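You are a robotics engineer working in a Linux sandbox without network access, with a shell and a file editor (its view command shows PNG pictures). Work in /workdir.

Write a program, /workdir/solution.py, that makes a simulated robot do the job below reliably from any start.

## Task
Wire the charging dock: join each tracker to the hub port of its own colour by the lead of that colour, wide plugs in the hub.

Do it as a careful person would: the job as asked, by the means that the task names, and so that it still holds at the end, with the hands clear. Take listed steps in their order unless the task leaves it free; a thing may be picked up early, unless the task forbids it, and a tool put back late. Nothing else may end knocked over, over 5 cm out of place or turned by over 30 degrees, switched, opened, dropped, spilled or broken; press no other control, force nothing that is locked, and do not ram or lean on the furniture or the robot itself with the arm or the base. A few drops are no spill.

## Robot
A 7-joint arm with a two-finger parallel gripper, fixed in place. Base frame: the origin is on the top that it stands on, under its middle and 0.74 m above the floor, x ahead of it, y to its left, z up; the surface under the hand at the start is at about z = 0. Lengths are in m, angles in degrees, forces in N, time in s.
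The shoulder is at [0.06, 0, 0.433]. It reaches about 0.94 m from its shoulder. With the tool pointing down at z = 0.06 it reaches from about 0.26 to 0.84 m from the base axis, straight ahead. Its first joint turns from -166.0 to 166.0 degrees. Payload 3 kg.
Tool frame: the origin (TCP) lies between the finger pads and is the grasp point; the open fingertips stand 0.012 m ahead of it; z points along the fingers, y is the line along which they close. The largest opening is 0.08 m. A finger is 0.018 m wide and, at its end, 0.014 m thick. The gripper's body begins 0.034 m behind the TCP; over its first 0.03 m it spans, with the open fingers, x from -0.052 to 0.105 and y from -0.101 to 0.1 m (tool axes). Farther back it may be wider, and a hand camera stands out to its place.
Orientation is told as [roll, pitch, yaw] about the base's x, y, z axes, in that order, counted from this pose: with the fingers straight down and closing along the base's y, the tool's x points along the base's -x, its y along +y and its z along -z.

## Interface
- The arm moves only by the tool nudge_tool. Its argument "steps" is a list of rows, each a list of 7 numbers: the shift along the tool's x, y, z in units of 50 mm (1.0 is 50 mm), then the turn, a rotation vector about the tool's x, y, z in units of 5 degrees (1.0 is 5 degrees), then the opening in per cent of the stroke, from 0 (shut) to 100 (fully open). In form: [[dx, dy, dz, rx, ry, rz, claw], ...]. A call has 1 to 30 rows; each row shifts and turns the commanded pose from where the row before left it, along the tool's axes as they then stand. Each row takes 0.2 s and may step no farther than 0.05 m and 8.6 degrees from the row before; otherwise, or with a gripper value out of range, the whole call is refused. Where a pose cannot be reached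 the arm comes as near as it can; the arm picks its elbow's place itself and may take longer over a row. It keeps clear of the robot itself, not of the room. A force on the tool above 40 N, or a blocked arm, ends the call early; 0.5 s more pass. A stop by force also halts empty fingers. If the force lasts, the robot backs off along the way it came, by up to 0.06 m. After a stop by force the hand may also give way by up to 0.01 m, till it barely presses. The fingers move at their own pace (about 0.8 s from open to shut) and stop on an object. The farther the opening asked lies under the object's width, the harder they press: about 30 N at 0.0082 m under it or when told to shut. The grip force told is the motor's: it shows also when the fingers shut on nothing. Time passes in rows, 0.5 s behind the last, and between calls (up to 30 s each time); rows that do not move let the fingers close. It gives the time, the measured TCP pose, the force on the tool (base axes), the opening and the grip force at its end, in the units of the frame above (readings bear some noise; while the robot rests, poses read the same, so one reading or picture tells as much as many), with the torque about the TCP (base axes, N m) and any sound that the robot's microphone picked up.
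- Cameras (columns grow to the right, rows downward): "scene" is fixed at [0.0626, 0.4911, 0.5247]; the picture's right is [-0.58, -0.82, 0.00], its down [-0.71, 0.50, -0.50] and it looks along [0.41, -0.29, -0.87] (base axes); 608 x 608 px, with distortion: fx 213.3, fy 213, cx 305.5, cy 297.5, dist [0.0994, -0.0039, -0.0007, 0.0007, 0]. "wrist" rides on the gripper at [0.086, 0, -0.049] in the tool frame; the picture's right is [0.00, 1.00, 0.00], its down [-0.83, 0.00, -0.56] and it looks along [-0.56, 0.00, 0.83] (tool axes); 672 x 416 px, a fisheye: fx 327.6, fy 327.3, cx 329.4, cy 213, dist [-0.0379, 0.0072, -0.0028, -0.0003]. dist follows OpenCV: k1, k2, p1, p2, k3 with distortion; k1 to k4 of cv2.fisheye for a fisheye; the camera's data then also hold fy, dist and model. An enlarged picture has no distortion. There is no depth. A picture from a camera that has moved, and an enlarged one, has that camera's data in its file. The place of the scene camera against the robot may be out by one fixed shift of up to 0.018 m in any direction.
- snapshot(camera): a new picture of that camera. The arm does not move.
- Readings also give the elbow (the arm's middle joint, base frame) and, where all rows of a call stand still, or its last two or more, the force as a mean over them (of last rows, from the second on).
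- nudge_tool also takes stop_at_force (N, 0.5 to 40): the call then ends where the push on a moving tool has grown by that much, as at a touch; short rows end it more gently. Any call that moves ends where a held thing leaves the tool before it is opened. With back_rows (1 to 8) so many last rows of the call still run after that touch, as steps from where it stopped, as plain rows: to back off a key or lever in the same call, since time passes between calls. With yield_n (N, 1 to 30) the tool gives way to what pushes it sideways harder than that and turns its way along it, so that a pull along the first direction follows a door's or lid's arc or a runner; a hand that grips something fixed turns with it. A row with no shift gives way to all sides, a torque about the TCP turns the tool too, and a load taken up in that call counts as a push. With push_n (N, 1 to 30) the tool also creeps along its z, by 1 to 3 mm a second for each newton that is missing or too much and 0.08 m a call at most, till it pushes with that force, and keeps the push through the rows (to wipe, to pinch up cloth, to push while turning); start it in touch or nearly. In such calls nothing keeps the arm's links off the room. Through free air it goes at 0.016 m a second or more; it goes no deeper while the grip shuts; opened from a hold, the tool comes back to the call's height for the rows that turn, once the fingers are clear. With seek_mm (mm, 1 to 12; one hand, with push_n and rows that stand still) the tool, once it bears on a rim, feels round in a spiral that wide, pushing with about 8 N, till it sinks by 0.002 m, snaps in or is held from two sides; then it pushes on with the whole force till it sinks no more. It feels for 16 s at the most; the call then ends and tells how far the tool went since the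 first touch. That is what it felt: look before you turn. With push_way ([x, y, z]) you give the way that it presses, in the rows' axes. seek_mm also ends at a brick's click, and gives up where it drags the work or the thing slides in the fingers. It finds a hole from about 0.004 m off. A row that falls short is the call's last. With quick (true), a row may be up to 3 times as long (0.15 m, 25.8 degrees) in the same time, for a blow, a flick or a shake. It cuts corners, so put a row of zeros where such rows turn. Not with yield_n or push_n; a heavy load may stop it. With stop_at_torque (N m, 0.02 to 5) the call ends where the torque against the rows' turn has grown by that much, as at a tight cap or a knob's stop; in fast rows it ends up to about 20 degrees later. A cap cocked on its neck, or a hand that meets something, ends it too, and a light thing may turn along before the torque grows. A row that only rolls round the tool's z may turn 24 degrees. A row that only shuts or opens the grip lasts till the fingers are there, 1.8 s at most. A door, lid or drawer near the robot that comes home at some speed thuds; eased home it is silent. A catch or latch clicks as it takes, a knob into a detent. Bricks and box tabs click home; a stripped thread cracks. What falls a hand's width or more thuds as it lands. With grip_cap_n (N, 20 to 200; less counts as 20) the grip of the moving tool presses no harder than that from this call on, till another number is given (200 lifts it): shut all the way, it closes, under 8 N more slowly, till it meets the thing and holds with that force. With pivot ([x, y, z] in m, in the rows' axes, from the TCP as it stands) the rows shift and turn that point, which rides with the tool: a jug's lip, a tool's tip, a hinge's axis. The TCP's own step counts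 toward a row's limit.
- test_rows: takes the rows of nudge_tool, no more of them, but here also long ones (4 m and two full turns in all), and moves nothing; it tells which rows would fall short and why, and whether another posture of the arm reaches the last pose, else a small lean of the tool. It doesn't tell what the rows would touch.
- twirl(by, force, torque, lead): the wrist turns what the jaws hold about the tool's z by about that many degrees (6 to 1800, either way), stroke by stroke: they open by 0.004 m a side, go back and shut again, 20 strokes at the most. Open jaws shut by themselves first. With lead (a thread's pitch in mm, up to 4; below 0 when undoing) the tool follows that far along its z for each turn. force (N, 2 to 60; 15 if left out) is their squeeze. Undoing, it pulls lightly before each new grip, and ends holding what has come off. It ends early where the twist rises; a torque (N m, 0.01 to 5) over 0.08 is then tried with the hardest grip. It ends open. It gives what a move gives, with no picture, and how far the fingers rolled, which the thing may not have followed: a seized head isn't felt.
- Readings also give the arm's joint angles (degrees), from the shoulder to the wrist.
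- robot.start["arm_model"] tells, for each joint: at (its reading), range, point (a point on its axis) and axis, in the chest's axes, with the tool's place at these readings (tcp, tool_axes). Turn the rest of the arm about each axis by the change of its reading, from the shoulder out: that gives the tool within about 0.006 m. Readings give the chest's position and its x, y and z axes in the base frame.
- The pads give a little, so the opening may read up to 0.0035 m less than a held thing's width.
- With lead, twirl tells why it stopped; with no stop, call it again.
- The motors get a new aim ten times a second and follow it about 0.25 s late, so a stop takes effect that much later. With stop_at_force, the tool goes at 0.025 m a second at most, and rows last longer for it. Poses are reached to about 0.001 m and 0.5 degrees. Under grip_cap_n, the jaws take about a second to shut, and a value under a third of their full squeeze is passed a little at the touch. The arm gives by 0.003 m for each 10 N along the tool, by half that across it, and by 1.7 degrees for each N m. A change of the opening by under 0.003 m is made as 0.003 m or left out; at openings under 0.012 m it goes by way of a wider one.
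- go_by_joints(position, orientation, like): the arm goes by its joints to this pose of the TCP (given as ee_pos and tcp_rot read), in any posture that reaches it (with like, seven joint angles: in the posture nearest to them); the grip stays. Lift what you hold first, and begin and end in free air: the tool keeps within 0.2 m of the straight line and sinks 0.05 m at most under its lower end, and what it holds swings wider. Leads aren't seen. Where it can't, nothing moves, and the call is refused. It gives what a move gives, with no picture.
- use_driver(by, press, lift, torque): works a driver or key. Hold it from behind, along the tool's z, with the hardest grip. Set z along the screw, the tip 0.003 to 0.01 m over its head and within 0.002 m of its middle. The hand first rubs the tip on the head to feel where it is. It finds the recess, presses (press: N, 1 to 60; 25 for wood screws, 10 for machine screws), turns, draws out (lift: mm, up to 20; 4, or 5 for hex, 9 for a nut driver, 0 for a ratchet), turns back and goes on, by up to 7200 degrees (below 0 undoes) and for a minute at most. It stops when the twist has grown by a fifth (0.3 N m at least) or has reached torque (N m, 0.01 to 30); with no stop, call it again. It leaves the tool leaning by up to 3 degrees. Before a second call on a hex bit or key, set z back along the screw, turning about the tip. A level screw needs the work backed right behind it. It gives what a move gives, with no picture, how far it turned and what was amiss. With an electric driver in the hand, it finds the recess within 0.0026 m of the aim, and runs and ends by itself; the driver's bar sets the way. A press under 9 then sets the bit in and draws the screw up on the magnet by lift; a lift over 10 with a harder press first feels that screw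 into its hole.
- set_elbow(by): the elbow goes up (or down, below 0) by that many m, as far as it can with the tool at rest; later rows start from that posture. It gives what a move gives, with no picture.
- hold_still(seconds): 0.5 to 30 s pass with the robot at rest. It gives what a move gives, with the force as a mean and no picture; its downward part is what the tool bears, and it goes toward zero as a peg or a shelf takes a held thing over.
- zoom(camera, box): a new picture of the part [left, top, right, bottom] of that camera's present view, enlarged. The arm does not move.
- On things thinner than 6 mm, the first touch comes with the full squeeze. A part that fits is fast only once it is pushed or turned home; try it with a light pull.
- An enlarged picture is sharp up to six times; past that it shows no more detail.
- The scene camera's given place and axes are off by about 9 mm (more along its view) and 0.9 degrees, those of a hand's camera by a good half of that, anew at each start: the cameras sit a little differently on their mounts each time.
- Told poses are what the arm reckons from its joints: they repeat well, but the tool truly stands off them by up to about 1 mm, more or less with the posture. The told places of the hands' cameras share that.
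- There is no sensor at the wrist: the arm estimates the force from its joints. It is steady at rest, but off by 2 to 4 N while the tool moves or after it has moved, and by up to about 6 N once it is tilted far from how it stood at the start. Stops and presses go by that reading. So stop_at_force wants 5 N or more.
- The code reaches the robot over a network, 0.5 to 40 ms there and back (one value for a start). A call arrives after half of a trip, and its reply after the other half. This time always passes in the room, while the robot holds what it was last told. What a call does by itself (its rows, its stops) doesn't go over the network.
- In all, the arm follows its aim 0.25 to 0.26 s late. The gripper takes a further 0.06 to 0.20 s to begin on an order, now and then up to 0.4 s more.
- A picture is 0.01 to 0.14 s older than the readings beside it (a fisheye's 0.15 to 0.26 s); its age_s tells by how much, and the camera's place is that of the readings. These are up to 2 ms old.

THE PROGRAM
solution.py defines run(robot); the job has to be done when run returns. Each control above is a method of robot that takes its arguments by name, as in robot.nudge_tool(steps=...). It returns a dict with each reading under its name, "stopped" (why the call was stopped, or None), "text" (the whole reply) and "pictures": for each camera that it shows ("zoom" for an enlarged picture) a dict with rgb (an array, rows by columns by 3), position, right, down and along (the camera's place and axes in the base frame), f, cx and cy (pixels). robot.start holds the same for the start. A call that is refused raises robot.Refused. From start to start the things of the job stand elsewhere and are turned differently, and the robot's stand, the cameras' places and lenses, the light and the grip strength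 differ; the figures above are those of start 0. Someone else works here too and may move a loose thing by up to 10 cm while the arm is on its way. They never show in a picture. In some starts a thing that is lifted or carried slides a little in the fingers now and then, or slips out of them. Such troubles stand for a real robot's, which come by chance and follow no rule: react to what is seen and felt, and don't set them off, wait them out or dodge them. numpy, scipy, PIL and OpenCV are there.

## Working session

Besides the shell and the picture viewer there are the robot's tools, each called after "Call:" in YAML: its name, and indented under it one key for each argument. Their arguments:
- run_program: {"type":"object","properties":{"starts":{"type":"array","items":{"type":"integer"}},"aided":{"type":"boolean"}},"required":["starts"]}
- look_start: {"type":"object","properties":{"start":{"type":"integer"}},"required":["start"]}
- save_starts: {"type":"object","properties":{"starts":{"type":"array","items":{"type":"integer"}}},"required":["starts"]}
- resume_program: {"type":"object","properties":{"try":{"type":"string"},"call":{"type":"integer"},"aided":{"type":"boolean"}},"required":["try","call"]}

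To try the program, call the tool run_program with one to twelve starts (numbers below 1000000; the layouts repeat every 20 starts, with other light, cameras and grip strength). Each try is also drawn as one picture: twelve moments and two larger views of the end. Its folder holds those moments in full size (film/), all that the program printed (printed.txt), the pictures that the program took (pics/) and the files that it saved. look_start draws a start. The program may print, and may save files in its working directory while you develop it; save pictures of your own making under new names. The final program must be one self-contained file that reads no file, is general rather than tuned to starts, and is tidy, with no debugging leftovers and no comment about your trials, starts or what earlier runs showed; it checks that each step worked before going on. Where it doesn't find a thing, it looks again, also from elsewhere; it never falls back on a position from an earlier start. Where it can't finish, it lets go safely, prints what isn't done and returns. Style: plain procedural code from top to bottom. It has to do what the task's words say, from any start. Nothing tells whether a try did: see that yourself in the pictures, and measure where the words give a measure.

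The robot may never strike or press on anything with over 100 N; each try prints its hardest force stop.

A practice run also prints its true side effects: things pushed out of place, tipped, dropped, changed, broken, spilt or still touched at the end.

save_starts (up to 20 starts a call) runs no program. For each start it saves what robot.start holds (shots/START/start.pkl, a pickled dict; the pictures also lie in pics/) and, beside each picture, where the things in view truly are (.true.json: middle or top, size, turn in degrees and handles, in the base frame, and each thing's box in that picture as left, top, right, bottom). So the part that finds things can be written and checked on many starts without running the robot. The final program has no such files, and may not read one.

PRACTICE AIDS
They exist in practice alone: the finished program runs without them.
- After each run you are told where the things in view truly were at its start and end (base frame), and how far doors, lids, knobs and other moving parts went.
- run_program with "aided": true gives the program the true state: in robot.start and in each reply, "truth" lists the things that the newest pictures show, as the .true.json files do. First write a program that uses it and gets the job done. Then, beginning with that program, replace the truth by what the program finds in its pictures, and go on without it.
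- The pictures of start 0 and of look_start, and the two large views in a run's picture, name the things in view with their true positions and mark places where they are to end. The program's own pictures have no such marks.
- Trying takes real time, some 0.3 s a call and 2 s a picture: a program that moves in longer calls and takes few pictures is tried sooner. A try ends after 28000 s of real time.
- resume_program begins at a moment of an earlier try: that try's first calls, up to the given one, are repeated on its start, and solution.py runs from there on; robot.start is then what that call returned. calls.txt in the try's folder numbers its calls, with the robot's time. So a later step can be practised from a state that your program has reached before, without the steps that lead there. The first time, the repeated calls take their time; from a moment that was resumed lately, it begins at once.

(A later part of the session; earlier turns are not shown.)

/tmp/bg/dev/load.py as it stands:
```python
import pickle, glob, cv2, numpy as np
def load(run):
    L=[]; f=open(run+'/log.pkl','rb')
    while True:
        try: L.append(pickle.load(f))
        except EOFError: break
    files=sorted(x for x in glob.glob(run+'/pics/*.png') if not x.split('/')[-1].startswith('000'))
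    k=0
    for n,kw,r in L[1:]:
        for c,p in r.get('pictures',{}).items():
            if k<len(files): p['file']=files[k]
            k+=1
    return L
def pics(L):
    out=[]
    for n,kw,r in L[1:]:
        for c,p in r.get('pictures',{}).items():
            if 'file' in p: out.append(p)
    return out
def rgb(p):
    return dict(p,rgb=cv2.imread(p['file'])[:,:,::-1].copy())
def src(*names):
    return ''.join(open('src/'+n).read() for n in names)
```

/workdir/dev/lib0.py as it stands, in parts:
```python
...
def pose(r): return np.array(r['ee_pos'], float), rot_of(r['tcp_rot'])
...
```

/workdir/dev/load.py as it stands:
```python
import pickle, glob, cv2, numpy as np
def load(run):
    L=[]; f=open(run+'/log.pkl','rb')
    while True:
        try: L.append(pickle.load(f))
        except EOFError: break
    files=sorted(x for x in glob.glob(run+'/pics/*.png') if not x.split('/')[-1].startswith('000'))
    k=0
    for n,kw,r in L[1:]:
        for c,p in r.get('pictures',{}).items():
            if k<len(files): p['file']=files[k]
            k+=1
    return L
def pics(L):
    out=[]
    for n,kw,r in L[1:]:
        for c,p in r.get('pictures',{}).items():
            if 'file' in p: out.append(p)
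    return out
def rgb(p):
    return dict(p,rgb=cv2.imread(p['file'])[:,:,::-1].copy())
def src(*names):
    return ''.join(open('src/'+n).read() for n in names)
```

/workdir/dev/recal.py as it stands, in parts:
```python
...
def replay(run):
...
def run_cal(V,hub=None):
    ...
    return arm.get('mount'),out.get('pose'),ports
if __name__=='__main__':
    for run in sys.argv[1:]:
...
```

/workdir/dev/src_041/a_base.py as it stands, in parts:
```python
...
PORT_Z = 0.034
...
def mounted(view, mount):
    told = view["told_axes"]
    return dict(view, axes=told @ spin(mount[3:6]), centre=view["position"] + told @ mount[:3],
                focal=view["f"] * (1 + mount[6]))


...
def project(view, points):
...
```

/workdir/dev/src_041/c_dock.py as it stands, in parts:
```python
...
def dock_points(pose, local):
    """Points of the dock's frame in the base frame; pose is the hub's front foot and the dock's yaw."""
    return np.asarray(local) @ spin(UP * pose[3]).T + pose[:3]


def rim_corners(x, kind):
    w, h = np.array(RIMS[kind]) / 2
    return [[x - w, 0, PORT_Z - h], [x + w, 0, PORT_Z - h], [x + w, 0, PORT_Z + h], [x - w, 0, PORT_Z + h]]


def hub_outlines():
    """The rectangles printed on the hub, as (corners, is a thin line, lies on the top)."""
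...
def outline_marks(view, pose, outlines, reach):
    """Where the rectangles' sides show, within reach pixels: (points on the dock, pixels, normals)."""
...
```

```bash
cd /workdir; cat > /tmp/cor.py <<'EOF'
import glob,re,numpy as np
R=[]
for f in sorted(glob.glob('runs/0[234]*/trace.txt')):
    cal=None; zs=[]; 
    for l in open(f):
        if l.startswith('calibration'):
            g=re.findall(r'\[(.*?)\]',l); cal=np.array(g[0].split(),float); pose=np.array(g[1].split(),float)
        if l.startswith('in hand'):
            g=re.findall(r'\[(.*?)\]',l)
            if len(g)==2:
                a=np.array(g[1].split(),float); s=float(l.split(']')[1].split('[')[0])
                if len(a)==6 and s>0.62 and abs(a[4])<40: zs.append(a[2])
    if cal is not None and len(cal)==7 and len(zs)>=4: R.append((cal[6],np.median(zs),pose[2],len(zs)))
R=np.array(R); print(len(R))
A=np.c_[R[:,0],R[:,2],np.ones(len(R))]; c=np.linalg.lstsq(A,R[:,1],rcond=None)[0]; print(c,np.std(R[:,1]),np.std(R[:,1]-A@c), R[:,0].mean(),R[:,0].std())
for r in R[np.argsort(R[:,0])][::2]: print(r.round(2))
EOF
python3 /tmp/cor.py; cat src/d_qheld.py; sed -n 1,212p src/d_plugs.py
```

```text
32
[ 0.08427945 -0.18197434  0.06903049] 1.0305762477098674 0.5236350478542343 11.4371875 10.471519181324348
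[-5.54 -0.6  -0.03  5.  ]
[1.15 0.2  0.66 6.  ]
[ 2.2   0.1  -0.55  7.  ]
[ 2.73  0.55 -0.1   6.  ]
[6.27 0.1  0.06 6.  ]
[ 6.51  1.45 -0.08  4.  ]
[7.84 0.95 1.27 6.  ]
[ 8.14  1.1  -0.55  5.  ]
[ 9.56  0.1  -0.13  6.  ]
[10.26  1.15 -0.08  4.  ]
[11.11  1.15 -0.43  6.  ]
[13.65  2.7  -1.12  5.  ]
[15.95  1.25 -0.11  8.  ]
[18.74  2.5  -0.17  5.  ]
[23.8   2.1   0.61 10.  ]
[37.33  2.8  -0.21  4.  ]


# ---------------------------------------------------------------- seeing the plug in the hand

def hull_marks(corners, radius):
    """Marks along the edges of a convex body that is rounded off by radius.

    A row holds the mark's place, the normals of the two faces that meet there, the edge's direction, and the radius."""
    hull, marks = ConvexHull(corners), []
    for face, corner in itertools.product(range(len(hull.simplices)), range(3)):
        other = hull.neighbors[face, corner]
        normals = hull.equations[[face, other], :3]
        a, b = corners[np.delete(hull.simplices[face], corner)]
        count = round(np.linalg.norm(b - a) / 0.0022) * (other > face and normals[0] @ normals[1] < 0.999)
        marks += [np.r_[a + (b - a) * (index + 0.5) / count, normals.ravel(), unit(b - a), radius] for index in range(count)]
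    return marks


@functools.lru_cache(maxsize=None)
def plug_marks(kind):
    """The marks on a plug's body and on its metal tip, without those that the tip hides."""
    sides, front, radius = np.array([-0.5, 0.5]), 0.0134, 0.0014
    (width, thickness), (tip_width, tip_thickness) = BODY[kind], METAL[kind]
    body = box_corners((SHOULDER + radius, front - radius), sides * (width - 2 * radius), sides * (thickness - 2 * radius))
    metal = np.vstack([box_corners((front, TIP[kind] - 0.0022), sides * tip_width, sides * tip_thickness),
                       box_corners((TIP[kind],), sides * (tip_width - tip_thickness / 4), sides * tip_thickness / 2)])
    shown = [mark for mark in hull_marks(body, radius) if mark[0] < front - 1.1 * radius or abs(mark[1]) > tip_width / 2]
    return np.array(shown + hull_marks(metal, 0))


def sharp_edges(view):
    """For each of some directions, a picture that is near 1 on sharp edges that run that way. Soft shadows don't count.

    Gives the view at half its size, and the stack of pictures with the edges spread more and less widely."""
    image = cv2.resize(np.sqrt(view["rgb"].astype(np.float32) + 20), None, fx=0.5, fy=0.5, interpolation=cv2.INTER_AREA)
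    y, x = np.mgrid[-12:13, -12:13]
    layers = []
    for angle in np.arange(EDGE_DIRECTIONS) * np.pi / EDGE_DIRECTIONS:
        along, across = x * np.cos(angle) + y * np.sin(angle), y * np.cos(angle) - x * np.sin(angle)
        step, beside = across * np.exp(-(along / 6) ** 2 - (across / 1.4) ** 2), np.exp(-(along / 2) ** 2 - (np.abs(across) - 3.5) ** 2)
        edge = np.linalg.norm(cv2.filter2D(image, -1, 2 * step / np.abs(step).sum()), axis=-1)
        edge = np.maximum(edge - 1.3 * cv2.filter2D(edge, -1, beside / beside.sum()), 0)
        layers.append(edge / (edge + 0.15))
    stack = np.vstack(layers)
    spread = [cv2.GaussianBlur(cv2.dilate(stack, cv2.getStructuringElement(cv2.MORPH_ELLIPSE, (2 * size + 1,) * 2)), (0, 0), 0.7 * size)
              for size in (4, 2, 1)]
    return dict(view, focal=view["focal"] / 2, cx=view["cx"] / 2 - 0.25, cy=view["cy"] / 2 - 0.25), spread + [stack]


def held_scores(view, stack, marks, poses):
    """How well the outline of a plug at each pose lies on the edges of the picture, up to 1."""
    frames = plug_frames(poses)
    eyes = np.einsum("nij,nj->ni", frames, view["centre"] - poses[:, :3])
    places, left, right, directions, radii = np.split(marks, (3, 6, 9, 12), 1)
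    facing_left, facing_right = (eyes @ normals.T - (places * normals).sum(1) for normals in (left, right))
    pose, mark = np.nonzero(facing_left * facing_right < 0)
    outward = unit(np.abs(facing_right[pose, mark, None]) * left[mark] + np.abs(facing_left[pose, mark, None]) * right[mark])
    dashes = np.stack([places[mark] + radii[mark] * outward + end * directions[mark] for end in (-0.001, 0.001)], 1)
    pixels = project(view, dashes @ frames[pose] + poses[pose, None, :3])
    dx, dy = (pixels[:, 1] - pixels[:, 0]).T
    layer, size = np.round(np.arctan2(dy, dx) * EDGE_DIRECTIONS / np.pi) % EDGE_DIRECTIONS, stack.shape[1]
    found = sample(stack, np.clip(pixels.mean(1), 0, size - 1) + np.outer(layer, (0, size)))
    return np.bincount(pose, np.hypot(dx, dy) * found, len(poses)) / (np.bincount(pose, np.hypot(dx, dy), len(poses)) + 60)


def fit_held(view, stacks, kind, expected, play, count):
    """The best pose of a held plug, refined from that many unlike guesses: (score, pose). The rows of play are its likely errors."""
    marks = plug_marks(kind)

    def ranked(stage, guesses):
        return guesses[np.argsort(0.002 * (guesses ** 2).sum(1) - held_scores(view, stacks[stage], marks, expected + guesses @ play))]

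    firsts = []
    for guess in ranked(0, 1.3 * np.random.default_rng(0).normal(size=(1500 * count, len(play))))[:200]:
        if all(np.linalg.norm(guess - other) > 1.2 for other in firsts):
            firsts.append(guess)
    ends = [narrow_down(ranked, first, 0.1 * np.eye(len(play)), np.repeat(range(len(stacks)), 3), 30 * len(play)) for first in firsts[:count]]
    pose = expected + ranked(-1, np.array(ends))[0] @ play
    return float(held_scores(view, stacks[-1], marks, pose[None])[0]), pose


# ---------------------------------------------------------------- seeing plugs

def plug_frames(poses):
    """For poses (x, y, z, yaw) of a plug's body, or in the hand (x, y, z, yaw, pitch, roll): its axes ahead, aside and up, as rows."""
    turns = Rotation.from_euler("ZYX", poses[..., 3:] * (1, -1, 1) if poses.shape[-1] == 6 else poses[..., 3:] * (1, 0, 0))
    return np.swapaxes(turns.as_matrix(), -1, -2)


@functools.lru_cache(maxsize=None)
def plug_outline(width, thickness):
    """Points on the outline of a plug's body and collar, for each side that it is seen from, and their normals."""
    half, top = width / 2, thickness / 2 - 0.0008
    points = np.zeros((3, 3, 32, 3))
    for ahead, aside in itertools.product((-1, 0, 1), repeat=2):
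        marks = []
        for side in (-1, 1):
            level = -top if side == aside else top
            marks += [(a, side * half, level) for a in np.linspace(-0.011, 0.011, 7)]
            marks += [(a, side * (0.0034 + (a - SHOULDER) / 9), 0) for a in (-0.016, -0.018, -0.020)]
            marks += [(SHOULDER, side * (half - b), -top if ahead < 0 else top) for b in (0.0014, 0.0018, 0.0022)]
            marks += [(-SHOULDER, side * b * half, 0.0005 if ahead > 0 else top) for b in (0.15, 0.4, 0.6)]
        points[ahead + 1, aside + 1] = marks
    normals = [normal for side in (-1, 1) for normal in [(0, side, 0)] * 10 + [(-1, 0, 0)] * 3 + [(1, 0, 0)] * 3]
    return points, np.array(normals, float)


def plug_scores(view, evidence, outline, poses, gap):
    """How well the picture shows a plug at each pose, up to 1, by probes that gap inside and outside its outline."""
    frames = plug_frames(poses)
    toward = np.einsum("nij,nj->ni", frames, unit(view["centre"] - poses[:, :3]))
    facing = (toward[:, :2] > 0.1).astype(int) - (toward[:, :2] < -0.1) + 1
    points, normals = outline[0][facing[:, 0], facing[:, 1]], outline[1]
    probes = np.concatenate([points - normals * gap, points + normals * gap], 1)
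    inner, outer = np.split(sample(evidence, project(view, probes @ frames + poses[:, None, :3])), 2, 1)
    return np.tanh(1.5 * np.maximum(inner - outer, -0.2)).mean(1) / np.tanh(1.5)


def softened(view, evidence, point, blur):
    """The part of the evidence round a point, blurred by that length, with the view that belongs to it."""
    scale = view["focal"] / ((point - view["centre"]) @ view["axes"][:, 2])
    shrink = max(1.0, blur * scale / 2)
    half = int(0.04 * scale / shrink)
    corner = project(view, point) - half * shrink
    part = cv2.warpAffine(evidence, np.c_[np.eye(2) * shrink, corner], (2 * half, 2 * half),
                          flags=cv2.INTER_LINEAR | cv2.WARP_INVERSE_MAP, borderMode=cv2.BORDER_REPLICATE)
    part_view = dict(view, focal=view["focal"] / shrink, cx=(view["cx"] - corner[0]) / shrink, cy=(view["cy"] - corner[1]) / shrink)
    return part_view, cv2.GaussianBlur(part, (0, 0), max(0.3, blur * scale / shrink))


def narrow_down(ranked, middle, spread, stages, count):
    """A random search in a shrinking cloud. For each stage, ranked(stage, guesses) puts the best guesses first."""
    random = np.random.default_rng(0)
    for stage in stages:
        best = ranked(stage, random.multivariate_normal(middle, spread, count, method="eigh"))[:count // 10]
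        middle, spread = best.mean(0), 0.3 * spread + np.cov(best.T)
    return middle


def fit_plug(view, evidence, outline, first, play):
    """The best pose near the first one, where play tells the likely error in x, y and yaw: (score, pose)."""
    steps = np.diag(np.insert(play, 2, 0))[[0, 1, 3]]
    soft = {gap: softened(view, evidence, first[:3], 0.5 * gap) for gap in (0.0012, 0.0006)}

    def ranked(gap, guesses):
        return guesses[np.argsort(-plug_scores(*soft[gap], outline, first + guesses @ steps, gap))]

    pose = first + narrow_down(ranked, np.zeros(3), np.eye(3), np.repeat(list(soft), 2), 150) @ steps
    return float(plug_scores(view, evidence, outline, pose[None], 0.0008)[0]), pose


def lead_evidence(view, distance):
    """For each colour a picture that is 0 on the bench and about 1 on a lead of that colour at that distance."""
    scale = view["focal"] / distance
    image = cv2.GaussianBlur(balanced(view["rgb"]), (0, 0), 0.7)
    hue, strength = hue_and_strength(image)
    strength = np.maximum(strength - 0.08, 0)
    near = np.ones((int(0.0015 * scale) | 1,) * 2, np.uint8)
    coloured = strength / np.maximum(cv2.dilate(strength, near), 0.25)
    evidence = {name: coloured * near_hue(hue, name) for name in HUES}
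    light = np.log(image.min(2) + 8)
    size = max(8, int(len(light) / scale / 0.002))
    small, taken = (cv2.resize(a, (size, size), interpolation=cv2.INTER_AREA) for a in (light, coloured))
    bench = np.maximum(cv2.morphologyEx(small + 9 * (taken > 0.1).astype(np.float32), cv2.MORPH_OPEN, np.ones((13, 13), np.uint8)),
                       cv2.medianBlur((small * 40).astype(np.uint8), 21) / np.float32(40))
    above = np.maximum(light - cv2.resize(bench, light.shape[::-1]) - 0.03, 0) * (strength < 0.1)
    evidence["white"] = above / np.maximum(cv2.dilate(above, near), 0.13)
    evidence["light"] = light / 0.2
    return evidence


def white_cords(light, coloured, scale):
    """A picture that is about 1 on thin bright lines with darker, colourless bench on both sides."""
    shrink = min(1.0, 1 / (0.0006 * scale))
    small, taken = (cv2.resize(a, None, fx=shrink, fy=shrink, interpolation=cv2.INTER_AREA) for a in (light, coloured))
    taken = 5 * np.clip(taken * 6 - 1, 0, 1)
    y, x = np.mgrid[-14:15, -14:15] / (scale * shrink)
    ridge = np.zeros_like(small)
    for angle in np.arange(10) * np.pi / 10:
        along, across = x * np.cos(angle) + y * np.sin(angle), y * np.cos(angle) - x * np.sin(angle)
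        strips = [np.exp(-(along / 0.003) ** 2 - ((across - offset) / 0.0006) ** 2) for offset in (0, -0.0034, 0.0034)]
        middle, left, right = (cv2.filter2D(small + sign * taken, -1, strip / strip.sum()) for strip, sign in zip(strips, (-1, 1, 1)))
        ridge = np.maximum(ridge, middle - np.maximum(left, right))
    return np.minimum(cv2.resize(ridge, light.shape[::-1]) / 0.675, 1)


def hide(view, image, corners):
    """Blank the part of a picture that a convex body with these corners covers."""
    pixels = np.clip(project(view, np.asarray(corners)), -8000, 8000).astype(np.int32)
    cv2.fillConvexPoly(image, cv2.convexHull(pixels), 0)


def box_corners(xs, ys, zs):
    return np.array(list(itertools.product(xs, ys, zs)), float)


def bench_evidence(view):
    """The evidence of a picture from above. Its layer clear is 0 where the dock or the hand hides the bench.

    Under cords it has a layer for each colour that leaves out the bench's pale patches, and with them the white plugs."""
    evidence = lead_evidence(view, view["centre"][2])
    clear = np.ones_like(evidence["light"])
    hide(view, clear, box_corners((-0.30, 0.30), (-0.2, 0.0005), (0, HUB_TOP)))
    hide(view, clear, box_corners((-0.05, 0.011), (-0.11, 0.11), (-0.03, 0.013)) @ view["tool_axes"].T + view["tool"])
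    cords = {name: evidence[name] * clear for name in HUES}
    cords["white"] = clear * white_cords(evidence["light"], np.max([evidence[name] for name in HUES], 0), view["focal"] / view["centre"][2])
    return dict(evidence, clear=clear, cords=cords)


def cord_behind(view, layer, poses):
    """For each pose of a plug, how well the layer shows a cord right behind its collar, up to 1."""
    probes = np.array([[(COLLAR_END - back, aside, 0) for aside in np.arange(-4, 5) * 0.001] for back in (0.006, 0.010, 0.014)])
    return sample(layer, project(view, probes @ plug_frames(poses)[:, None] + poses[:, None, None, :3])).max(2).mean(1)


def find_plugs(view, evidence, colour, seats):
    """The loose plugs that the evidence of one colour shows; seats are the places of this colour's seated plugs.

    A pale patch of the bench may pass for a white plug, and a white plug's bright tip for its collar, but neither has a cord."""
    loose = evidence[colour] * evidence["clear"]
    for x in seats:
        hide(view, loose, box_corners((x - 0.009, x + 0.009), (0, 0.032), (0.030, 0.038)))
    scale = view["focal"] / view["centre"][2]
    solid = (cv2.GaussianBlur(loose, (0, 0), 0.0006 * scale) > 0.5).astype(np.uint8)
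    depth = cv2.distanceTransform(solid, cv2.DIST_L2, 3) / scale
    turns, shifts = (g.ravel() for g in np.meshgrid(np.radians(np.arange(0, 360, 10)), np.arange(-3, 4) * 0.003))
    thinner = 0.0004 + 1.2 / scale if colour == "white" else -0.0004
    found = []
    for _ in range(30 if colour == "white" else 5):
        row, column = np.unravel_index(depth.argmax(), depth.shape)
        if depth[row, column] < 0.0034:
            break
        cv2.circle(depth, (int(column), int(row)), int(0.016 * scale), 0, -1)
        point = on_level(view, [column, row], 0.007)
        poses = np.c_[point[:2] + shifts[:, None] * np.c_[np.cos(turns), np.sin(turns)], 0 * turns + LYING_Z, turns]
        soft = softened(view, loose, point, 0.001)
        corded = 0.25 * cord_behind(view, evidence["cords"][colour], poses) if colour == "white" else 0
        fits = {}
        for shape, (width, thickness) in BODY.items():
            outline = plug_outline(round(width - thinner, 4), thickness)
            scores = plug_scores(*soft, outline, poses, 0.002)
            best = np.argmax(scores + corded)
            fits[shape] = (0.0, None)
            if scores[best] > 0.4:
                fits[shape] = fit_plug(view, loose, outline, poses[best], (0.0015, 0.0015, 0.08))
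        shape = max(fits, key=lambda name: fits[name][0])
        score, pose = fits[shape]
        if score > 0.4 and (colour != "white" or score > 0.68 or follow_cord(view, evidence, colour, pose, lying, 0.03)[2].sum() > 3):
            found.append({"colour": colour, "score": score, "pose": pose, "on edge": shape == "on edge",
                          "wideness": -0.05 if shape == "on edge" else fits["wide"][0] - fits["narrow"][0]})
    return found


def hanging(places):
    """The places, each at the height at which a cord from a seated plug would pass it."""
    return np.concatenate([places[..., :2], np.interp(places[..., 1:2], (0.045, 0.09, 0.16), (PORT_Z, 0.025, 0.005))], -1)


def lying(places):
    return np.concatenate([places[..., :2], np.full_like(places[..., :1], 0.004)], -1)


def cord_layer(view, evidence, colour, without):
    """The evidence of one colour's cord, blanked along these places."""
    layer = evidence["cords"][colour].copy()
    for place in without:
        hide(view, layer, place + box_corners((-0.0035, 0.0035), (-0.0035, 0.0035), (0,)))
    return layer


def follow_cord(view, evidence, colour, pose, level, length, without=(), gap=0.04):
    """Trace the cord of a plug at this pose, up to a longer gap than that: its places, its directions, and where it is seen."""
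    soft = cv2.GaussianBlur(cord_layer(view, evidence, colour, without), (0, 0), 0.001 * view["focal"] / view["centre"][2])
    rear = pose[:3] + COLLAR_END * heading(pose[3])
    start = on_level(view, project(view, rear), level(rear)[2])
    bends = np.linspace(-0.24, 0.24, 7)
    paths, scores = np.array([[[start[0], start[1], pose[3] + np.pi, 1.0]]]), np.zeros(1)
    for _ in range(int(length / CORD_STEP)):
        angles = (paths[:, -1, 2:3] + bends).ravel()
        places = np.repeat(paths[:, -1, :2], len(bends), 0) + CORD_STEP * np.c_[np.cos(angles), np.sin(angles)]
        pixels = project(view, level(places))
        in_view = in_picture(view, pixels) & (sample(evidence["clear"], pixels) > 0.5)
        seen = sample(soft, pixels) * in_view
        totals = (scores[:, None] - 3 * bends ** 2).ravel() + np.where(in_view, np.minimum(1.5 * seen, 0.8), 0.4 * (places[:, 1] > 0.01))
        order = np.argsort(-totals)
        unlike = np.unique(np.round(np.c_[places / 0.0015, angles / 0.08])[order], axis=0, return_index=True)[1]
        kept = order[np.sort(unlike)[:400]]
        paths, scores = np.concatenate([paths[kept // len(bends)], np.c_[places, angles, seen][kept, None]], 1), totals[kept]
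    shown = np.flatnonzero(paths[0, :, 3] > 0.45)
    path = paths[0, :shown[np.argmax(np.diff(shown, append=np.inf) > gap / CORD_STEP)] + 1]
    return level(path[:, :2]), path[:, 2], path[:, 3] > 0.45
```

```bash
cd /workdir; cat > dev/recal2.py <<'EOF'
import sys; sys.argv,A=sys.argv[:1],sys.argv[1:]
exec(open('dev/recal.py').read().split("if __name__")[0])
def fit(V,marks,mount,pose,bloom):
    def misfit(x):
        parts=[((project(mounted(v,np.r_[x[:6],0]),dock_points(x[7:],l))-f)*n).sum(1)+bloom*x[6]*1000*(np.abs(l[:,2]-PORT_Z)>.006) for v,(l,f,n) in zip(V,marks)]
        return np.concatenate(parts+[x[:7]/0.01])
    r=least_squares(misfit,np.r_[mount[:6],0,pose],loss='soft_l1',f_scale=.5,x_scale=.001,max_nfev=40)
    return r.x[:7],r.x[7:],np.median(np.abs(r.fun)),r.cost
for run in A:
    V=replay(run)
    with contextlib.redirect_stdout(io.StringIO()): mount,pose,ports=run_cal(V)
    outlines=hub_outlines()+[(rim_corners(x,'narrow'),True,False) for (c,k),x in ports.items() if k=='narrow']
    print(run,np.round(mount*1000,1),np.round(pose*1000,1))
    marks=[outline_marks(mounted(v,mount),pose,outlines,5) for v in V]
    print('  ',[len(m[0]) for m in marks])
    for b in (0,1):
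        m,p,e,c=fit(V,marks,mount,pose,b)
        print('   ',np.round(m*1000,1),np.round(p*1000,1),round(e,2),round(c))
    for v,(l,f,n) in zip(V,marks):
        r=least_squares(lambda x:np.r_[((project(mounted(v,np.r_[m[:6]+x,0]),dock_points(p,l))-f)*n).sum(1)+m[6]*1000*(np.abs(l[:,2]-PORT_Z)>.006),x/[.001,.001,.001,.002,.002,.01]],np.zeros(6),loss='soft_l1',f_scale=.5,x_scale=.001)
        print('       ',np.round(r.x*1000,2),np.round(np.median(np.abs(r.fun)),2))
EOF
python3 dev/recal2.py runs/041_start264 runs/041_start284 runs/041_start276 runs/035_start216 runs/038_start254; python3 - <<'EOF'
import sys; sys.path.insert(0,'dev')
from load import *
L=load('runs/041_start264')
for i in range(1,15):
    r=L[i][2]; print(i,L[i][0],r.get('t'),r.get('ee_pos'),r.get('tcp_rot'),[ (p['position'],p['right']) for p in r.get('pictures',{}).values()], len(L[i][1].get('steps',[])))
EOF
```

```text
runs/041_start264 [-7.1  6.  -6.1 -2.6  2.7 17.3 44. ] [375.9 271.6  -0.    0.1]
   [119, 60, 66, 204, 201, 41, 48]
    [-7.2  4.7  1.7 -9.   4.8 17.6  0. ] [375.6 271.6  -0.    0.3] 0.68 228
    [-6.5  4.8  1.4 -7.8  3.1 17.3  0.8] [375.3 271.6   0.1   0.6] 0.63 188
        [-0.07 -0.26  0.58  0.66  0.28 -1.93] 0.39
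        [-0.35  0.11  0.75 -0.49 -0.02 -2.38] 0.59
        [ 0.22 -0.86  0.99 -0.27 -0.36 -1.23] 0.57
        [ 0.03 -0.29  0.69 -1.99 -0.15 -0.42] 0.36
        [ 0.42  0.05  0.59 -0.8   0.36 -0.08] 0.34
        [ 0.08 -0.38  0.52  0.33 -0.11 -0.51] 0.18
        [-0.24 -0.29  0.37  0.26 -1.09 -1.62] 0.13
runs/041_start284 [-4.4 -1.4  2.2  3.5  2.   4.7  6.3] [374.7 270.    0.1   0.3]
   [60, 60, 78, 204, 204, 40, 40]
    [-4.5 -1.5  3.3  3.   2.6  4.8 -0. ] [374.7 270.    0.    0.5] 0.34 103
    [-4.5 -1.5  3.3  2.9  2.6  4.8 -0. ] [374.7 270.    0.    0.5] 0.34 103
        [ 0.06  0.08  0.03  0.13  0.07 -2.89] 0.12
        [-0.92 -0.04 -0.23 -0.2  -0.4  -3.15] 0.31
        [-0.03  0.14 -0.6  -0.04 -0.58 -0.7 ] 0.16
        [ 0.36  0.08 -0.14 -0.28 -0.95  1.03] 0.18
        [ 0.33 -0.02  0.02 -0.28 -1.07  0.03] 0.19
        [-0.07 -0.83  0.    0.52 -0.1   0.35] 0.29
        [ 0.29 -0.08 -0.32  0.11 -0.47 -0.62] 0.18
runs/041_start276 [-0.2  2.1  0.9  6.3  6.5  3.4 18.7] [375.  270.7  -0.2  -2.8]
   [60, 60, 64, 201, 203, 42, 38]
    [-0.1  1.9  4.1  5.3  6.2  3.3  0. ] [375.  270.7  -0.2  -2.7] 0.36 97
    [-0.1  2.2  4.1  6.6  5.9  3.3  0.2] [375.  270.8  -0.1  -2.7] 0.34 93
        [-0.21 -0.27  0.48  0.33  0.09 -2.54] 0.1
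        [-0.14 -0.06  0.89 -0.26 -0.22 -1.47] 0.32
        [-0.14 -0.3   0.2   0.31 -0.61 -0.37] 0.14
        [ 0.21 -0.02  0.02 -0.06 -0.56 -0.71] 0.18
        [ 0.34 -0.14  0.52 -0.02 -0.05 -0.4 ] 0.2
        [ 0.71  0.48  0.61 -0.16 -0.04 -0.34] 0.35
        [-0.06  0.42 -0.03 -0.23 -0.47 -1.05] 0.22
runs/035_start216 [  0.4   4.3  -9.7 -17.7  11.5   4.4  37.3] [375.5 270.4  -0.2  -1.1]
   [60, 60, 60, 203, 201, 46, 40]
    [  0.6   4.2  -2.9 -20.3  11.4   4.5   0. ] [375.4 270.7  -0.3  -1. ] 0.5 132
    [  0.6   4.4  -2.9 -18.8  11.1   4.4   0.2] [375.5 270.6  -0.3  -0.8] 0.46 127
        [-0.56  0.15  0.89 -0.11 -0.34 -2.36] 0.14
        [-0.12 -0.2   0.24 -0.14 -0.34 -3.04] 0.31
        [-0.13  0.21 -0.83  0.16 -1.48  0.83] 0.22
        [ 0.5  -0.28  0.63 -0.3  -2.49 -0.39] 0.22
        [ 1.03 -0.05 -0.24 -0.16 -2.8  -1.26] 0.22
        [ 0.09  0.22  1.58 -0.19 -0.44 -0.21] 0.29
        [ 0.14  0.3   0.2  -0.23 -0.44 -1.06] 0.2
runs/038_start254 [  1.2   1.5 -13.   -4.2   8.5  -1.6  11.1] [374.7 271.8  -0.4   1.8]
   [60, 60, 60, 210, 215, 63, 47]
    [  1.3   1.6 -10.9  -3.5   8.1  -1.8  -0. ] [374.7 271.7  -0.4   1.9] 0.49 119
    [  1.3   1.7 -10.9  -3.2   8.1  -1.7   0. ] [374.7 271.7  -0.4   1.9] 0.48 119
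        [ 0.02  0.06 -0.11  0.17  0.02 -4.41] 0.11
        [-0.3  -0.03  0.2  -0.22 -0.41 -4.7 ] 0.28
        [-0.18  0.09 -0.83  0.31 -0.95  0.03] 0.15
        [ 1.06  0.17 -0.2  -0.35 -2.89  1.37] 0.17
        [ 1.16  0.08  0.22 -0.09 -3.73 -0.98] 0.18
        [-0.36 -0.1  -0.63  0.38 -0.58  0.58] 0.24
        [ 0.11 -0.2  -0.91  0.5  -1.59 -1.88] 0.13
1 nudge_tool 3.5 [0.46, 0.3758, 0.1251] [0.2, 46.0, 50.8] [] 10
2 zoom None None None [(array([0.4438, 0.3571, 0.2214]), array([-0.7738,  0.6335,  0.0026]))] 0
3 nudge_tool 5.8 [0.3652, 0.2772, 0.1715] [0.0, 14.1, 91.1] [] 8
4 zoom None None None [(array([0.3664, 0.2061, 0.2405]), array([-9.998e-01, -2.000e-02,  6.000e-04]))] 0
5 nudge_tool 8.8 [0.2885, 0.3458, 0.1134] [0.1, 51.2, 131.1] [] 8
6 zoom None None None [(array([0.2986, 0.3344, 0.2117]), array([-0.7536, -0.6574,  0.0011]))] 0
7 nudge_tool 10.7 [0.3138, 0.3811, 0.0918] [0.4, 60.8, 91.4] [] 6
8 zoom None None None [(array([0.314 , 0.3824, 0.1913]), array([-0.9998, -0.0188,  0.0042]))] 0
9 nudge_tool 12.2 [0.43, 0.3835, 0.0923] [-0.3, 61.1, 90.9] [] 4
10 zoom None None None [(array([0.4292, 0.3851, 0.1918]), array([-0.9998, -0.0203, -0.0015]))] 0
11 nudge_tool 14.6 [0.5639, 0.3928, 0.0873] [0.2, 58.0, 89.9] [] 5
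12 zoom None None None [(array([0.5637, 0.389 , 0.1861]), array([-1.    ,  0.004 ,  0.0029]))] 0
13 nudge_tool 17.6 [0.1768, 0.395, 0.0847] [-0.1, 58.4, 89.7] [] 10
14 zoom None None None [(array([0.1764, 0.3921, 0.184 ]), array([-1.0e+00,  2.5e-03, -3.0e-04]))] 0
```

```bash
cd /workdir; cat src/f_grip.py
```

```text
# ---------------------------------------------------------------- choosing a grip

def hand_points(tip, axes, opening):
    """With the fingertips' middle at tip: the lowest corners of the hand, its camera and its fingers, with a little to spare."""
    body = [(x * side, y, z) for x, z in ((0.007, -0.033), (0.021, -0.033), (0.0255, -0.047), (0.03, -0.06))
            for side in (-1, 1) for y in np.linspace(-0.104, 0.104, 27)]
    camera = [(x, y, z) for x, z in ((0.07, -0.056), (0.099, -0.038), (0.108, -0.055)) for y in (-0.024, 0, 0.024)]
    fingers = [(x, side * (opening / 2 + y), z) for x in (-0.01, 0, 0.01) for side in (-1, 1)
               for y, z in ((0, FINGERTIP), (0.007, FINGERTIP), (0.0155, FINGERTIP), (0.021, -0.012))]
    return np.array(body + camera + fingers) @ axes.T + tcp_of(tip, axes)


def hand_clear(arm, bench, tip, axes, opening):
    """Whether the fingertips can come straight down to this place past the dock, the seated plugs and the robot's plate."""
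    points = hand_points(tip, axes, opening)
    x, y, z = points.T
    hit = (np.abs(x) < 0.305) & (((y < 0.001) & (z < HUB_TOP + 0.001)) | ((y < 0.007) & (z < 0.008)))
    for port in bench["seated"]:
        half = np.where(y < SEATED_Y - SHOULDER, BODY[port[1]][0] / 2, 0.004)
        hit |= (np.abs(x - bench["ports"][port]) < half + 0.0005) & (y < 0.038) & (z < PORT_Z + 0.006)
    return not (hit | (points @ arm["frame"].T + arm["origin"] < PLATE_CORNER).all(1)).any()


def beyond_the_dock(tip, axes):
    """How far the hand reaches out low past the ends of the dock, where other things stand."""
    x, _, z = hand_points(tip, axes, 0.02).T
    return max(0.0, np.abs(x[z < 0.12]).max(initial=0) - 0.38)


def clutter_round(view, evidence, bench, plug, far_end, cord):
    """What lies and hangs round a plug and its cord: places on the bench with their weights, and places in the air.

    Far_end holds the places of its own lead's other end, where that is plugged in."""
    colour, frame = plug["colour"], plug_frames(plug["pose"])
    places = np.stack(np.meshgrid(plug["pose"][0] + np.arange(-80, 81) * 0.002, np.arange(135) * 0.002), -1)
    half = BODY[plug["kind"]][0] / 2 + 0.002
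    weights, in_air = np.zeros(places.shape[:2]), np.zeros(places.shape[:2], bool)
    for name in COLOURS:
        layer = cord_layer(view, evidence, name, cord if name == colour else ())
        if name in (colour, "white"):
            hide(view, layer, box_corners((SHOULDER - 0.002 if name == colour else 0.011, 0.025), (-half, half), (-0.004, 0.004)) @ frame + plug["pose"][:3])
        if name == colour:
            hide(view, layer, box_corners((-0.026, SHOULDER), (-0.0055, 0.0055), (-0.002, 0.002)) @ frame + plug["pose"][:3])
        low, high = (in_picture(view, pixels) & (sample(layer, pixels) > 0.55) for pixels in (project(view, level(places)) for level in (lying, hanging)))
        tied = len(seats(bench, name))
        if tied:
            in_air |= high & (places[..., 1] < 0.11)
            low &= (places[..., 1] > 0.075) | (tied == 1 and name != colour)
        weights = np.maximum(weights, low * (TIED if tied else LOOSE))
    for other in bench["plugs"]:
        if port_of(other) != port_of(plug):
            along, across = np.moveaxis((places - other["pose"][:2]) @ plug_frames(other["pose"])[:2, :2].T, -1, 0)
            weights[(np.abs(along - 0.003) < 0.019) & (np.abs(across) < BODY[other["kind"]][0] / 2)] = THICK
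    known = [np.c_[np.full(40, bench["ports"][port]), np.linspace(0.005, 0.05, 40)] for port in bench["seated"]]
    return places[weights > 0], weights[weights > 0], np.vstack([places[in_air]] + known + 4 * [far_end[:, :2]])


def grip_options(plug, cord, directions, seen):
    """Ways to take a plug: by its body or collar for the port, or anywhere on it or its cord to move it on the bench.

    With a run-in the fingers land that much nearer the tip and sweep back, pushing leads off the plug, which may slide along.
    A plug that stands on its edge is taken for the port by rolling it flat to one side."""
    middle, yaw = plug["pose"][:3], plug["pose"][3]
    width = BODY["on edge" if plug["on edge"] else plug["kind"]][0]
    holds = [("body", min(toe, 0.005 if run_in else 1) - 0.009 * np.cos(np.radians(tilt)), tilt, turn, run_in, price)
             for tilt, toe, price in ((14, 0.008, 0), (7, 0.008, 0.1), (14, 0.003, 0.3), (25, 0.009, 0.05), (35, 0.009, 0.3))
             for turn in range(-30, 31, 10) for run_in in (0, 0.014, 0.024, 0.034)]
    holds += [("collar", COLLAR_HOLD - abs(turn) / 8000, 7, turn, run_in, 0.5 + abs(turn) / 40)
              for turn in (-8, 0, 8) for run_in in (-0.002, 0.012, 0.024, 0.036, 0.048)]
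    if plug["on edge"]:
        holds = []
    holds += [("any", place, tilt, turn + reverse, 0, 3 + reverse / 180 + abs(place) * 15 + tilt / 100)
              for place in (-0.024, -0.012, 0, 0.01, 0.02) for tilt in (7, 30) for turn in range(-45, 46, 15) for reverse in (0, 180)]
    options = []
    for hold, place, tilt, turn, run_in, price in holds if plug["score"] else ():
        askew = np.radians(abs((turn + 90) % 180 - 90))
        foremost = place + run_in + 0.009 + width / 2 * np.sin(askew)
        opening = (width if foremost > SHOULDER - 0.002 else 0.006) / np.cos(askew) + 0.022 * np.tan(askew) + 0.0065
        options.append({"hold": hold, "place": place, "tilt": tilt, "yaw": yaw + np.radians(turn), "opening": opening,
                        "tip": middle + heading(yaw) * place, "run-in": heading(yaw) * run_in, "cord": 0.0,
                        "price": price + 4 * askew ** 2 + (0.2 + 8 * run_in if run_in > 0 else 0)})
    for index, tilt, turn in itertools.product(range(4, len(cord) - 2), (7, 20), (0, -0.4, 0.4)):
        if seen[index - 1:index + 2].all() and cord[index][1] < 0.232:
            used, facing = index * CORD_STEP + plug.get("hidden cord", 0), directions[index] + np.pi + turn
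            options.append({"hold": "cord", "tilt": tilt, "yaw": facing + np.pi * (used > STIFF_CORD and np.sin(facing) > 0),
                            "opening": 0.0125 + 0.015 * abs(turn), "tip": cord[index], "run-in": np.zeros(3), "cord": used,
                            "stretch": cord[index - 2:index + 3], "price": 3.3 + 0.06 * index + abs(turn) + tilt / 100})
    for side, (tilt, place) in itertools.product((-1, 1), ((2, -0.001), (9, 0), (16, 0.001))) if plug["on edge"] else ():
        gap, aside = BODY[plug["kind"]][0] + 0.0015, side * np.cross(UP, heading(yaw))
        options.append({"hold": "rolling", "place": place, "tilt": tilt, "roll": 16 * side, "yaw": yaw, "opening": gap,
                        "tip": middle + place * heading(yaw) - (gap / 2 + 0.001) * aside, "run-in": np.zeros(3), "cord": 0.0,
                        "draw": 1.1 * gap * aside, "price": 0.4 + tilt / 20})
    return options


def finger_zones(places, grips, margin):
    """For each grip and place, where the fingers land: whether it is between them, under one, or swept by the run-in."""
    yaws, openings = (np.array([[grip[key]] for grip in grips]) for key in ("yaw", "opening"))
    tips, run_ins = (np.array([grip[key] for grip in grips]) for key in ("tip", "run-in"))
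    dx, dy = np.moveaxis(places - (tips + run_ins)[:, None, :2], -1, 0)
    ahead = dx * np.cos(yaws) + dy * np.sin(yaws)
    out = np.abs(dy * np.cos(yaws) - dx * np.sin(yaws)) - openings / 2
    level_with = (ahead > -0.012) & (ahead < 0.009 + margin)
    swept = (out < 0.0155) & (ahead <= -0.012) & (ahead > -0.012 - np.linalg.norm(run_ins, axis=1, keepdims=True))
    return level_with & (out < margin), level_with & (out >= margin) & (out < 0.0155), swept


def by_price(grips, low, weights, in_air):
    """The grips in the order of their price, to which is added what their fingers would catch, tread on or sweep."""
    between, under, swept = finger_zones(low, grips, 0.001)
    prices = (between + under * np.where(weights == THICK, 1, 0.06 / weights) + 0.05 * swept) @ weights
    between, under, swept = finger_zones(in_air, grips, 0.003)
    prices += TIED * between.sum(1) + (under + swept / 3) @ np.interp(in_air[:, 1], (0.07, 0.11), (0.18, 0.06))
    return sorted((dict(grip, price=grip["price"] + price) for grip, price in zip(grips, prices)), key=lambda grip: grip["price"])


def carry_axes(grip):
    """The tool's axes with the held plug level and pointing into the ports. The pads set a body square, but not a collar."""
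    return tool_axes(WAY, grip["tilt"], grip["roll"] if grip["hold"] == "collar" else 0)


def seated_tip(bench, plug, grip):
    """Where the fingertips are with the plug home in its port."""
    return np.array([bench["ports"][port_of(plug)], SEATED_Y - grip["place"], PORT_Z - plug["pose"][2] + grip["tip"][2]])


def fitted_in(arm, bench, plug, option):
    """The option as a grip, with the least roll that lifts the hand's near end over the dock. None where there is no room."""
    if option["hold"] == "rolling":
        grip = dict(option, axes=tool_axes(heading(option["yaw"]), option["tilt"], option["roll"]))
        room = all(hand_clear(arm, bench, tip, grip["axes"], grip["opening"]) and not beyond_the_dock(tip, grip["axes"]) and tip[1] < 0.225
                   for tip in (grip["tip"], grip["tip"] + grip["draw"]))
        seat = seated_tip(bench, plug, dict(grip, tip=plug["pose"][:3]))
        return grip if room and hand_clear(arm, bench, seat, carry_axes(grip), BODY[plug["kind"]][0]) else None
    side = -np.sign(np.cos(option["yaw"]))
    thin = option["hold"] in ("cord", "collar") or option["opening"] < 0.014 or option["place"] < SHOULDER
    for roll in (0, 3) if thin else (0, 4, 8, 11):
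        height = 0.009 * np.sin(np.radians(option["tilt"])) + (option["opening"] / 2 + 0.014) * np.sin(np.radians(roll))
        if roll and height > (0.003 if thin else 0.0075):
            break
        grip = dict(option, tip=above(option["tip"], height), roll=side * roll,
                    axes=tool_axes(heading(option["yaw"]), option["tilt"], side * roll))
        if all(hand_clear(arm, bench, grip["tip"] + share * grip["run-in"], grip["axes"], grip["opening"]) for share in (0, 1)):
            grip["price"] += 0.03 * roll + 15 * beyond_the_dock(grip["tip"], grip["axes"]) + 60 * max(grip["tip"][1] - 0.235, 0)
            if grip["hold"] in ("any", "cord"):
                return grip
            held = BODY[plug["kind"]][0] if grip["hold"] == "body" else 0.005
            seat = seated_tip(bench, plug, grip)
            grip["price"] += 0.3 * (not hand_clear(arm, bench, seat, tool_axes(WAY, grip["tilt"] - 5), held))
            return grip if hand_clear(arm, bench, seat, carry_axes(grip), held) else None
    return None


def slack(bench, colour, place, used):
    """How much cord is to spare between a seated plug of that colour, if any, and a place that much cord from the other plug."""
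    return min((CORD_LENGTH - 0.07 - used - np.hypot(place[0] - x, place[1] - 0.067) for x in seats(bench, colour)), default=1.0)


def crowding(bench, colour, places):
    """How much the other leads and plugs would be in the way of a plug of that colour at each of these places."""
    crowd = cv2.blur(np.max([layer * (0.4 if name == colour else 1) for name, layer in bench["map"].items()], 0), (46, 56))
    others = [name for name in COLOURS if name != colour]
    strung = [name for name in others if len(seats(bench, name)) == 2 or name in (bench["waiting"] or ())]
    return [30 * sample(crowd, (np.array([[x, y + 0.005]]) - MAP_CORNER) / MAP_CELL)[0]
            + sum(covering(bench, name, (x, y)) for name in strung) + sum(4 * in_bight(bench, name, (x, y)) for name in others)
            + sum(3 * np.exp(-(np.linalg.norm(other["pose"][:2] - (x, y)) / 0.035) ** 2) for other in bench["plugs"])
            for x, y in places]


def drags(bench, plug, grip):
    """Shifts of a gripped cord that drag its plug over the bench, first those that leave it clearest of the other leads."""
    middle, start = lying(plug["pose"][:3]), lying(grip["tip"])
    shifts = [length * spin(turn * UP) @ unit(start - middle) for length in (0.03, 0.05, 0.07) for turn in np.arange(-3, 4) * 0.4]
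    ends = [start + shift for shift in shifts if 0.05 < (start + shift)[1] < 0.235]
    places = [(end - np.linalg.norm(start - middle) * unit(end - middle))[:2] for end in ends]
    return [ends[index] - start for index in np.argsort(crowding(bench, plug["colour"], places))]


def haul(bench, plug, grip):
    """The shifts of a gripped cord that lift its plug back over the bench's edge and lay it down, as a short drag would slide back."""
    x = np.clip((seats(bench, plug["colour"]) + [grip["tip"][0]])[0], -0.2, 0.2)
    places = (above(grip["tip"], 0.04), (x, 0.14, 0.17), (x - 0.12 * np.sign(x), 0.14, 0.03))
    return [place - grip["tip"] for place in places]


def way_out(arm, bench, plug, grip, clutter):
    """The shifts that draw a gripped plug out from under the dock's face and whatever lies or hangs over it ahead of the fingers.

    The fingers rise before the long part, so as to pass over the cords behind them."""
    middle, way = plug["pose"][:3], heading(plug["pose"][3])
    if grip["cord"] > STIFF_CORD and middle[1] > BENCH_EDGE:
        return haul(bench, plug, grip)
    along, across = ((clutter - middle[:2]) @ plug_frames(plug["pose"])[:2, :2].T).T
    over = along[(np.abs(across) < 0.011) & (along > (grip["tip"] - middle) @ way) & (along < 0.025)]
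    under = max(0.005 - middle[1] - TIP[plug["kind"]] * way[1], 0.0)
    first = [0.001 * UP - under * WAY] if under else []
    if grip["hold"] == "cord":
        lift, back = (0.02 if grip["cord"] > STIFF_CORD else 0.04) * UP, 0.06 * unit(lying(grip["tip"]) - middle)
    elif len(over) > 2:
        lift, back = 0.012 * UP - under * WAY, -way * min(0.03 - over.min(), 0.06)
    else:
        return first
    least = min(slack(bench, plug["colour"], grip["tip"], grip["cord"]), 0)
    for shift in drags(bench, plug, grip) if grip["cord"] > STIFF_CORD else (back, 0.7 * back - 0.015 * WAY, 0.5 * back, -0.025 * WAY):
        if slack(bench, plug["colour"], grip["tip"] + shift, grip["cord"]) > least \
                and all(hand_clear(arm, bench, grip["tip"] + lift + share * shift, grip["axes"], 0.016) for share in (0.5, 1)):
            return first + [lift, lift + shift]
    return first


def follow_arch(arm, bench, plug, grip, view):
    """A cord may arch over other leads. A second picture, from aside, tells how high it passes, and the grip is moved there."""
    aside = unit(np.cross(UP, grip["stretch"][-1] - grip["stretch"][0]))
    x, y, _ = grip["tip"] + 0.045 * aside * np.sign((grip["tip"] - view["centre"]) @ aside)
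    other, evidence = look_down(arm, bench, x, np.clip(y, 0.06, 0.19), 0.21, 330)
    soft = cv2.GaussianBlur(evidence["cords"][plug["colour"]], (0, 0), 0.0008 * other["focal"] / other["centre"][2])
    stretches = np.array([on_level(view, project(view, grip["stretch"]), z) for z in np.arange(0.002, 0.05, 0.002)])
    scores = sample(soft, project(other, stretches)).mean(1)
    best = np.argmax(scores - 4 * stretches[:, 0, 2])
    print("arch", round(scores[best], 2), ((stretches[best, 2] - grip["tip"]) * 1000).round())  #dbg
    if scores[best] > 0.4:
        grip["tip"] = above(stretches[best, 2], max(grip["tip"][2], stretches[best, 2, 2] - 0.011))


def likeness(grip, old):
    """What it adds to the price of a grip that the old one did no good."""
    if grip["hold"] != old["hold"]:
        return 0
    telling = "roll" if grip["hold"] == "rolling" else "tilt"
    return 1 + (grip[telling] == old[telling])


def plan_grip(arm, bench, plug, view, evidence):
    """The cheapest grip that the hand has room for and the arm can reach. Holds that missed cost more, and chance brings in others."""
    port, far_end = port_of(plug), np.zeros((0, 3))
    if mate_of(port) in bench["seated"]:
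        places, _, seen = follow_cord(view, evidence, plug["colour"], home_pose(bench, mate_of(port)), hanging, 0.09)
        far_end = places[seen]
    cord = follow_cord(view, evidence, plug["colour"], plug["pose"], lying, 0.17, far_end)
    low, weights, in_air = clutter_round(view, evidence, bench, plug, far_end, cord[0])
    yaw = plug["pose"][3]  #dbg
    grips = [grip for grip in (fitted_in(arm, bench, plug, option) for option in grip_options(plug, *cord)) if grip]
    for grip, chance in zip(grips, np.random.default_rng(bench["tries"][port]).random(len(grips))):
        grip["price"] += 0.3 * max(bench["tries"][port] - 2, 0) * chance
        grip["price"] += sum(likeness(grip, old) for old in bench["missed"][port] if old)
    refused = []
    for grip in by_price(grips, low, weights, in_air) if grips else ():
        if grip["price"] > 12 + bench["tries"][port] or any(angle_between(grip["axes"], axes) < 4 for axes in refused):
            continue
        pos = tcp_of(grip["tip"], grip["axes"])
        poses = [(above(pos), grip["axes"]), (pos, grip["axes"]), (above(pos), grip["axes"])]
        if grip["hold"] not in ("any", "cord"):
            home = tcp_of(seated_tip(bench, plug, grip), carry_axes(grip))
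            poses += [(above(home - 0.04 * WAY), carry_axes(grip)), (home, carry_axes(grip))]
        if in_reach(arm, *poses):
            grip["way out"] = way_out(arm, bench, plug, grip, np.vstack([low, in_air]))
            print("grip", grip["hold"], "at %d tilt %d turn %d roll %d open %d" % (-grip["cord"] * 1000 or grip["place"] * 1000, grip["tilt"], (np.degrees(grip["yaw"] - yaw) + 180) % 360 - 180, grip["roll"], grip["opening"] * 1000), "run-in %d" % (grip["run-in"] @ heading(yaw) * 1000), "out", (grip["way out"][-1][:2] * 1000).round() if grip["way out"] else "[0. 0.]", "price %.2f" % grip["price"], "refused", len(refused))  #dbg
            return grip
        refused.append(grip["axes"])
    return None
```

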